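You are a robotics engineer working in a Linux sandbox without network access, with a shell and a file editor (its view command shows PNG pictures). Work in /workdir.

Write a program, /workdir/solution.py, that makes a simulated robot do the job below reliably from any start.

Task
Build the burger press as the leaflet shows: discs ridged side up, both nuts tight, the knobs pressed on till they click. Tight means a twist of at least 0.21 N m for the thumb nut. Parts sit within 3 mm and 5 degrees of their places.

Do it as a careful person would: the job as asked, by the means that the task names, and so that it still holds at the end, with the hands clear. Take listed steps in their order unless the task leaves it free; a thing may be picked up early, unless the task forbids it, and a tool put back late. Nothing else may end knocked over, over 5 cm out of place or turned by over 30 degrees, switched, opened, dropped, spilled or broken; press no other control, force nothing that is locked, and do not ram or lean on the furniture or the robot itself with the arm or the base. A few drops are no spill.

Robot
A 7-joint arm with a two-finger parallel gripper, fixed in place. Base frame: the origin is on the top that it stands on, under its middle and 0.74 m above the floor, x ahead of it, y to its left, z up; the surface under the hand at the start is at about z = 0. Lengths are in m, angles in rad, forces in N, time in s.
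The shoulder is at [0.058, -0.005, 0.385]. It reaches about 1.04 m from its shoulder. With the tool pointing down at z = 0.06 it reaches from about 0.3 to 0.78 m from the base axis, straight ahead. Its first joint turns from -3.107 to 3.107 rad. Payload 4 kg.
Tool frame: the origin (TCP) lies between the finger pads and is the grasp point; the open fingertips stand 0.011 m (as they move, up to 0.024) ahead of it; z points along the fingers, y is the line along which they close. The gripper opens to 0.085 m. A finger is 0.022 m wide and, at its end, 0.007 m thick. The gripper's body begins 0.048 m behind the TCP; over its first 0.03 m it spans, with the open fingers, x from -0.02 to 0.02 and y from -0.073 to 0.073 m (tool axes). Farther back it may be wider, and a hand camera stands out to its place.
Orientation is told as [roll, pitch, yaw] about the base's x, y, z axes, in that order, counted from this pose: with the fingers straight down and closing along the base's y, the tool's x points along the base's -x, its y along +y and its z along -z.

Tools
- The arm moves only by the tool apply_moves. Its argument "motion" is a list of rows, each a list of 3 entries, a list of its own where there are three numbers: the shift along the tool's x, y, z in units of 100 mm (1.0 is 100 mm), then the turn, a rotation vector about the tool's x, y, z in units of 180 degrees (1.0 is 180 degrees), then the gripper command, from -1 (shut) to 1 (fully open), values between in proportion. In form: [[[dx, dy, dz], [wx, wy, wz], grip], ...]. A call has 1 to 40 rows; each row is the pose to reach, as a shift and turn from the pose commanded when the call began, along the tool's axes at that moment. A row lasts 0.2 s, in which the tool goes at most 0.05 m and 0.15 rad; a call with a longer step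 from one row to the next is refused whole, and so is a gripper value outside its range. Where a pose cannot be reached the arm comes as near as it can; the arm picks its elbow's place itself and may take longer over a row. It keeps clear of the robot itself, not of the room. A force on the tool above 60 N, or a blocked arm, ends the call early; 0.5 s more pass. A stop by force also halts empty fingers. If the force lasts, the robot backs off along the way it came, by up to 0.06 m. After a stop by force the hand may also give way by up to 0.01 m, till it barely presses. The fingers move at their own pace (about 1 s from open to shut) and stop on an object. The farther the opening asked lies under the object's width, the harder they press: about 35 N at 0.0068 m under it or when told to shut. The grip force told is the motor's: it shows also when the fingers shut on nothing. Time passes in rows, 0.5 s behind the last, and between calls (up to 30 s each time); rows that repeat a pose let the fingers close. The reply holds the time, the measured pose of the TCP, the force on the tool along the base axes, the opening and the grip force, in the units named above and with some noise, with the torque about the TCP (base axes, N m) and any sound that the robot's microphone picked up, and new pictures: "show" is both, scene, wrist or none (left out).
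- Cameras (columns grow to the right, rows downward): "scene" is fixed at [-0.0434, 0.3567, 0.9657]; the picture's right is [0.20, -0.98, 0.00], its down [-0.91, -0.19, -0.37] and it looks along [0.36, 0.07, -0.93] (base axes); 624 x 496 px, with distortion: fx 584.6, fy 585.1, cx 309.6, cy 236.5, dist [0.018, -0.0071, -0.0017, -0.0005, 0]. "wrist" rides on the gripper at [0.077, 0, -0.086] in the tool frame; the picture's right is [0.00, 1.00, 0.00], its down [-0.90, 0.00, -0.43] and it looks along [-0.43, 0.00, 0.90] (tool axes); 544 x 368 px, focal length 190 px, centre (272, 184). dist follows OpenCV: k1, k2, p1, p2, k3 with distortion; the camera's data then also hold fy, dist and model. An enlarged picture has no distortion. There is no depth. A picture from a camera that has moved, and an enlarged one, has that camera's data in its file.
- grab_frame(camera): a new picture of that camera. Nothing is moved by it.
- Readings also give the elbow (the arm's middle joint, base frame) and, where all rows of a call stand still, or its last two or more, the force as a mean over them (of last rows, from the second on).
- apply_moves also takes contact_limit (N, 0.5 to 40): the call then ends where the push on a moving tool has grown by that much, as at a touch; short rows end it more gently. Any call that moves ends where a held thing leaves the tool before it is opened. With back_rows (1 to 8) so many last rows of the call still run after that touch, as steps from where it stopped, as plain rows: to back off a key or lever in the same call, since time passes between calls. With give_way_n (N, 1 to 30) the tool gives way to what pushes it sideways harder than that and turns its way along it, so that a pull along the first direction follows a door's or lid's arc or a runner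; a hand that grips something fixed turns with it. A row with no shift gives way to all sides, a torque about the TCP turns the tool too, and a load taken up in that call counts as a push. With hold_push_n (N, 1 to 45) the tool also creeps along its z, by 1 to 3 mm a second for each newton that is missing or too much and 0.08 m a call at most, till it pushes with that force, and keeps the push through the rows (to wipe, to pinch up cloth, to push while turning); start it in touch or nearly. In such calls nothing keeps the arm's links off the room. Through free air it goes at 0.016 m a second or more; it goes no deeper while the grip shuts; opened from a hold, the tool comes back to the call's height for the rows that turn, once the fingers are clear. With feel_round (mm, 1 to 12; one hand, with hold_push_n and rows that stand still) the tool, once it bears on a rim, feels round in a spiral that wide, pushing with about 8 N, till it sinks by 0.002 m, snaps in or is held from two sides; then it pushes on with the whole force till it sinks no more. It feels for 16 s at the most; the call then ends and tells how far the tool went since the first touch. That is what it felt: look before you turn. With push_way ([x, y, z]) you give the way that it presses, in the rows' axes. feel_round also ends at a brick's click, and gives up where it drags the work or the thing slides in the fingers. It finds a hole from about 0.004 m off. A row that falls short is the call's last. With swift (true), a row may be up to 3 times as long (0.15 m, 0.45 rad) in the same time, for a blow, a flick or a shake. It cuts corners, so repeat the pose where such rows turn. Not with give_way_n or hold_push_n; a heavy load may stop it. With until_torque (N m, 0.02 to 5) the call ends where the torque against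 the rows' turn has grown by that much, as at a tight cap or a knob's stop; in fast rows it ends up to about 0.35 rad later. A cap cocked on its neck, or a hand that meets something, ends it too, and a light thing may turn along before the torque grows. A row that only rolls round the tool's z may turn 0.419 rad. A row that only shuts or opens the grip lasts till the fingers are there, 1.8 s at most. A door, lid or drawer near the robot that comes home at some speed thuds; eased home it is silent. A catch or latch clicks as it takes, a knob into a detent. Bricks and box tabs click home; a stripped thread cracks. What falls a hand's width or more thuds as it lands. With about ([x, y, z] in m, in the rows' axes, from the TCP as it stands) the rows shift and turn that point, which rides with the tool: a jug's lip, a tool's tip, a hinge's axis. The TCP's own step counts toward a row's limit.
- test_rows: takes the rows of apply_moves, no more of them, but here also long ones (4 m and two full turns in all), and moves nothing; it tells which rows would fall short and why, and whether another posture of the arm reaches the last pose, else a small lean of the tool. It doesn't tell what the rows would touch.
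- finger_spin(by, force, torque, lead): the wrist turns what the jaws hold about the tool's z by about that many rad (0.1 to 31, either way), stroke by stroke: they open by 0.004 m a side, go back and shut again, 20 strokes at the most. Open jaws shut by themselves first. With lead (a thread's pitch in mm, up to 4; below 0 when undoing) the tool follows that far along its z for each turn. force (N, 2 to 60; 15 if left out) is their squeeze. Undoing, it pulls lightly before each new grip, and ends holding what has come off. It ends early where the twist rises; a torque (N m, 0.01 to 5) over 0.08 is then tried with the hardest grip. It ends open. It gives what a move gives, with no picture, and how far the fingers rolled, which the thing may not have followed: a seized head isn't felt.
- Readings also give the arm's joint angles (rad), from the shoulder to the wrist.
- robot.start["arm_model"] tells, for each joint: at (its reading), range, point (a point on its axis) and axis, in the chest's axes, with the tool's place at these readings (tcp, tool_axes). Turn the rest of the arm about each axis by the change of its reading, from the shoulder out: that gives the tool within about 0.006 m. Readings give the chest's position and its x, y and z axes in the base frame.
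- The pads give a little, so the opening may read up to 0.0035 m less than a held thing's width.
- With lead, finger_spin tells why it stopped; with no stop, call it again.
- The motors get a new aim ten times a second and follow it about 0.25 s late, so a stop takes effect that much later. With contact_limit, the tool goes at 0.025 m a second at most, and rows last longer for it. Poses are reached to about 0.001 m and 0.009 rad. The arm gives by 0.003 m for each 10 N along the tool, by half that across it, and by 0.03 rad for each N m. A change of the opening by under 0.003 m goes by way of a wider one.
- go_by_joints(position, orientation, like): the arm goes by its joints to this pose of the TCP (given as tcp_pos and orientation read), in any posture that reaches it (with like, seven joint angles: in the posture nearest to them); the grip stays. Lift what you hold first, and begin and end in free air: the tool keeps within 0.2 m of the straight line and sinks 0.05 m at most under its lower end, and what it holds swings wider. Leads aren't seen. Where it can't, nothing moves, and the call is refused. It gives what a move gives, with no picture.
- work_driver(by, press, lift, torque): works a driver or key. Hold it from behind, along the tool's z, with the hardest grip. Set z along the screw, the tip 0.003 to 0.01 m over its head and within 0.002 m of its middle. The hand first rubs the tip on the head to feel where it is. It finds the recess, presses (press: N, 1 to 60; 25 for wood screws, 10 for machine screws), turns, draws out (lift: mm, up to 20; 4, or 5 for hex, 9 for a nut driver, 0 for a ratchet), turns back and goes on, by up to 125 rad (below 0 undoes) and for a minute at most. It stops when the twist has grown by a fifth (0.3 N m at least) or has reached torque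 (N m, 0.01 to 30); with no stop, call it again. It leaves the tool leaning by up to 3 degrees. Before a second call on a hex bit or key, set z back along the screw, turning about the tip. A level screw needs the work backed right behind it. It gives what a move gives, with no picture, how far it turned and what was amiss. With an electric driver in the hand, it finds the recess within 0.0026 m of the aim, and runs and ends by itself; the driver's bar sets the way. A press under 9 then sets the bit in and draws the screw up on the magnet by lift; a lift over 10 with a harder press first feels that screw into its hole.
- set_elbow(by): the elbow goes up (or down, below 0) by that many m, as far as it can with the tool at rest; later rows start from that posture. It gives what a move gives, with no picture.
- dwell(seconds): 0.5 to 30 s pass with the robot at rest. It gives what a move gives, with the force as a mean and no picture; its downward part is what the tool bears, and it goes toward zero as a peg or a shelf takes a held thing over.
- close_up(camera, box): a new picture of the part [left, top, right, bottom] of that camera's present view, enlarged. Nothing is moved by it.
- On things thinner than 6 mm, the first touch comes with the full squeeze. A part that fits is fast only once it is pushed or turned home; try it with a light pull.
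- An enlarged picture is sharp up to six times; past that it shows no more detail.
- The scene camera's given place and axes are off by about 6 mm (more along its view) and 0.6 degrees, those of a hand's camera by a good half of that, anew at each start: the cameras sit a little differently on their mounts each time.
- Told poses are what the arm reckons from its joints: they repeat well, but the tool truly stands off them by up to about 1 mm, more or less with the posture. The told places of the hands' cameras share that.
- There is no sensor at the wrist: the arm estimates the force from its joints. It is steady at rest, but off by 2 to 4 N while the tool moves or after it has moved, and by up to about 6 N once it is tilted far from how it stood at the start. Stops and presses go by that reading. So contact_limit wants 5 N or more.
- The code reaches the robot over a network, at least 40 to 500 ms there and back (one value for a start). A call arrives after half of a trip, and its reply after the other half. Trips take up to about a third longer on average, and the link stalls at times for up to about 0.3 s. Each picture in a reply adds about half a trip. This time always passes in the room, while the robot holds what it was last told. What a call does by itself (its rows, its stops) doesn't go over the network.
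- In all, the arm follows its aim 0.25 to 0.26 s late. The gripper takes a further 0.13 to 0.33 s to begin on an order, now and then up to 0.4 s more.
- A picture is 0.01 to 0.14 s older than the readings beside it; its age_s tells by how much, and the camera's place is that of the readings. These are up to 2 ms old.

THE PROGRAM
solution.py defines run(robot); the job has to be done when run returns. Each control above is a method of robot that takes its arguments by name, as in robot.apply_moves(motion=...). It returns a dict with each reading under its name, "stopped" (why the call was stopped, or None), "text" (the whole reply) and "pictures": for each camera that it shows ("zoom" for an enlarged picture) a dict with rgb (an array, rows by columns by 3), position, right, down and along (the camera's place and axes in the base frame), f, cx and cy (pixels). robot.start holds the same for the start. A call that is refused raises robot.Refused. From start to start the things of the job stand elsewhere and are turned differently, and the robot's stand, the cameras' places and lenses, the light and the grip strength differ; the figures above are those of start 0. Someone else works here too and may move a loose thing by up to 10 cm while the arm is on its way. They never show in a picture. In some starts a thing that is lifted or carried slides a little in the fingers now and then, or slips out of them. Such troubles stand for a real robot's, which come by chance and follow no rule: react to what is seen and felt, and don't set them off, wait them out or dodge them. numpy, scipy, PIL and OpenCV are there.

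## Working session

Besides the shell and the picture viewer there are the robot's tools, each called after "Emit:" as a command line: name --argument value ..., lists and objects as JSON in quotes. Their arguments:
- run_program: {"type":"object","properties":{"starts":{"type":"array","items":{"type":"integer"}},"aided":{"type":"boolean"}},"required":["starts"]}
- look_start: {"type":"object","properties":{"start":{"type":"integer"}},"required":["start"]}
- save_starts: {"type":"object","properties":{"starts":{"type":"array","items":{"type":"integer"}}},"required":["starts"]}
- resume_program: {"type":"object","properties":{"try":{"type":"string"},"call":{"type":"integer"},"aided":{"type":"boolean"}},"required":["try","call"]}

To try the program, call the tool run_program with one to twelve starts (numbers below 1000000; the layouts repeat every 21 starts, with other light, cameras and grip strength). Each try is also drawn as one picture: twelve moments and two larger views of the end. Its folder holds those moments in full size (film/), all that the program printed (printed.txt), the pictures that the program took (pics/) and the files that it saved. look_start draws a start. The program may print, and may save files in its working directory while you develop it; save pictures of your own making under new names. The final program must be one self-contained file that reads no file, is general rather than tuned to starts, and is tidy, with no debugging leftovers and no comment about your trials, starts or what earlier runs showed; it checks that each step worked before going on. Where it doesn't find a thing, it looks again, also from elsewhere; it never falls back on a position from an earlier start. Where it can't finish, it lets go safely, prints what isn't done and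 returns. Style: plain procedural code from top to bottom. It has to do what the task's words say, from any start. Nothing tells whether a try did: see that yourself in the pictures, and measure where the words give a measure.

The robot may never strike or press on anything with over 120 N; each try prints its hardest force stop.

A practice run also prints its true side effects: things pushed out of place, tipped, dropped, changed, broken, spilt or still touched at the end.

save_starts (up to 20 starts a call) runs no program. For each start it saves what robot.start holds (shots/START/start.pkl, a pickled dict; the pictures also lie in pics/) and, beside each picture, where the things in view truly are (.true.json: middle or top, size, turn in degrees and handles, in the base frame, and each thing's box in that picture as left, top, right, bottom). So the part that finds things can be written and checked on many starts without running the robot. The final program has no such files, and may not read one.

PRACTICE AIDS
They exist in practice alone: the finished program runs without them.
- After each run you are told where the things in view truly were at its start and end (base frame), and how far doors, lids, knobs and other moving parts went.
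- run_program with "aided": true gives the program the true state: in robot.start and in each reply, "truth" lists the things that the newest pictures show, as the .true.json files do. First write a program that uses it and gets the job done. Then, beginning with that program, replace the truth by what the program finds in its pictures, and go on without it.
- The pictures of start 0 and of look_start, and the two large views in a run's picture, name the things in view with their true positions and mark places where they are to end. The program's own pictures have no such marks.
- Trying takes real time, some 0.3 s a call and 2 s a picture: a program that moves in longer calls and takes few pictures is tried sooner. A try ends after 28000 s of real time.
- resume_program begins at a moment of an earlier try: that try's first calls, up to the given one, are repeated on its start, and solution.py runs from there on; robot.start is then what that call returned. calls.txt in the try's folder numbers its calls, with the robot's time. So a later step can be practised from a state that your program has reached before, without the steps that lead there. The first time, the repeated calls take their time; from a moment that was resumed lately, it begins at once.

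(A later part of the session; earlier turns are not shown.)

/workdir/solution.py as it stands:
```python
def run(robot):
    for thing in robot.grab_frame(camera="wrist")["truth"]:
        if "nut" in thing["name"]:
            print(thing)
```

Emit:
resume_program --try "038_start126" --call 587 --aided true

```text
start 126: the program ran to its end; ended at 791 s after 1 calls; force stops 0; side effects: none; picture: runs/041_start126/film.png
truly, at the start (base frame, m): press base middle [0.252, 0.51, 0.051], turned -90.0 degrees; ridged disc middle [0.129, 0.633, 0.006], turned -141.0 degrees; mould ring middle [0.373, 0.524, 0.018], turned -67.0 degrees; press punch middle [0.381, 0.71, 0.058], turned 179.0 degrees; spacer sleeve middle [0.302, 0.093, 0.032], turned 139.0 degrees; ridged disc middle [0.138, 0.538, 0.006], turned -7.0 degrees; mould ring middle [0.397, 0.636, 0.018], turned -10.0 degrees; press punch middle [0.317, 0.818, 0.058], turned 97.0 degrees; spacer sleeve middle [0.366, 0.448, 0.024], turned 72.0 degrees; press bridge middle [0.387, 0.22, 0.024], turned -90.0 degrees; thumb nut middle [0.239, 0.343, 0.017], turned 70.0 degrees; punch knob middle [0.54, 0.252, 0.015], turned -142.0 degrees; thumb nut middle [0.342, 0.225, 0.017], turned -179.0 degrees; punch knob middle [0.25, 0.107, 0.023], turned -134.0 degrees; press parts board middle [0.297, 0.22, 0.009], turned -90.0 degrees; press leaflet middle [0.56, 0.519, 0.133], turned -89.0 degrees
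truly, at the end (base frame, m): press base middle [0.252, 0.51, 0.051], turned -90.0 degrees; mould ring middle [0.252, 0.47, 0.038], turned -41.0 degrees; press punch middle [0.251, 0.552, 0.082], turned 176.0 degrees; mould ring middle [0.251, 0.552, 0.038], turned 19.0 degrees; press punch middle [0.252, 0.47, 0.082], turned 92.0 degrees; spacer sleeve middle [0.252, 0.611, 0.044], turned 113.0 degrees; press bridge middle [0.252, 0.51, 0.074], turned -90.0 degrees; thumb nut middle [0.252, 0.41, 0.089], turned 84.0 degrees; punch knob middle [0.54, 0.252, 0.015], turned -142.0 degrees; thumb nut middle [0.252, 0.61, 0.096], turned -134.0 degrees; mould board middle [0.302, 0.77, 0.004], turned -90.0 degrees; press leaflet middle [0.56, 0.519, 0.133], turned -89.0 degrees; pump stand middle [0.572, 0.825, 0.05], turned -90.0 degrees; press parts board middle [0.297, 0.22, 0.009], turned -90.0 degrees
{'name': 'thumb nut', 'centre': [0.252, 0.61, 0.096], 'size': [0.029, 0.029, 0.018], 'yaw': -134.0, 'tilt': 0, 'foot_top_z': [0.087, 0.105]}
```

Emit:
resume_program --try "038_start128" --call 522 --aided true

```text
start 128: the program ran to its end; ended at 887 s after 1 calls; force stops 0; side effects: none; picture: runs/042_start128/film.png
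truly, at the start (base frame, m): press base middle [0.39, -0.033, 0.051], turned -50.0 degrees; ridged disc middle [0.468, 0.084, 0.006], turned 126.0 degrees; mould ring middle [0.272, 0.15, 0.026], turned 156.0 degrees; press punch middle [0.238, 0.302, 0.058], turned -65.0 degrees; spacer sleeve middle [0.723, -0.012, 0.024], turned 102.0 degrees; ridged disc middle [0.241, -0.051, 0.006], turned -40.0 degrees; mould ring middle [0.326, -0.163, 0.018], turned 133.0 degrees; press punch middle [0.331, 0.223, 0.058], turned -45.0 degrees; spacer sleeve middle [0.585, -0.138, 0.032], turned -144.0 degrees; press bridge middle [0.724, -0.119, 0.014], turned -130.0 degrees; thumb nut middle [0.566, -0.015, 0.009], turned -148.0 degrees; punch knob middle [0.735, -0.047, 0.015], turned 43.0 degrees; thumb nut middle [0.753, -0.281, 0.014], turned -134.0 degrees; punch knob middle [0.505, -0.421, 0.015], turned -94.0 degrees; press leaflet middle [0.585, 0.203, 0.133], turned -45.0 degrees; press parts board middle [0.62, -0.2, 0.009], turned -45.0 degrees
truly, at the end (base frame, m): press base middle [0.39, -0.033, 0.051], turned -50.0 degrees; mould ring middle [0.416, -0.065, 0.038], turned 151.0 degrees; press punch middle [0.416, -0.065, 0.082], turned -167.0 degrees; spacer sleeve middle [0.326, 0.043, 0.044], turned 93.0 degrees; mould ring middle [0.365, -0.002, 0.038], turned 113.0 degrees; press punch middle [0.365, -0.002, 0.082], turned -133.0 degrees; spacer sleeve middle [0.454, -0.11, 0.044], turned -176.0 degrees; press bridge middle [0.39, -0.033, 0.074], turned 130.0 degrees; thumb nut middle [0.454, -0.11, 0.089], turned 154.0 degrees; punch knob middle [0.735, -0.047, 0.015], turned 43.0 degrees; thumb nut middle [0.326, 0.043, 0.096], turned -145.0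 degrees; punch knob middle [0.505, -0.421, 0.015], turned -94.0 degrees; mould board middle [0.235, 0.192, 0.004], turned -45.0 degrees; press leaflet middle [0.585, 0.203, 0.133], turned -45.0 degrees; press parts board middle [0.62, -0.2, 0.009], turned -45.0 degrees; pump stand middle [0.387, 0.422, 0.05], turned -45.0 degrees
{'name': 'thumb nut', 'centre': [0.454, -0.11, 0.089], 'size': [0.029, 0.029, 0.018], 'yaw': 154.0, 'tilt': 0, 'foot_top_z': [0.08, 0.098]}
{'name': 'thumb nut', 'centre': [0.326, 0.043, 0.096], 'size': [0.029, 0.029, 0.018], 'yaw': -145.0, 'tilt': 0, 'foot_top_z': [0.087, 0.105]}
```

```bash
cd /workdir && cp good038.py solution.py && cmp solution.py cand038.py && cat src/p*.py | cmp - solution.py && python3 -c "import solution; print(solution.run)" && wc -l solution.py; grep -c slipped runs/038_start*/printed.txt; grep -l "refused\|Not done" runs/038_start*/printed.txt
```

```text
<function run at 0x7f0e27ff62a0>
1992 solution.py
runs/038_start120/printed.txt:0
runs/038_start121/printed.txt:0
runs/038_start122/printed.txt:3
runs/038_start123/printed.txt:0
runs/038_start124/printed.txt:0
runs/038_start125/printed.txt:2
runs/038_start126/printed.txt:2
runs/038_start127/printed.txt:1
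runs/038_start128/printed.txt:0
runs/038_start129/printed.txt:0
runs/038_start130/printed.txt:1
```

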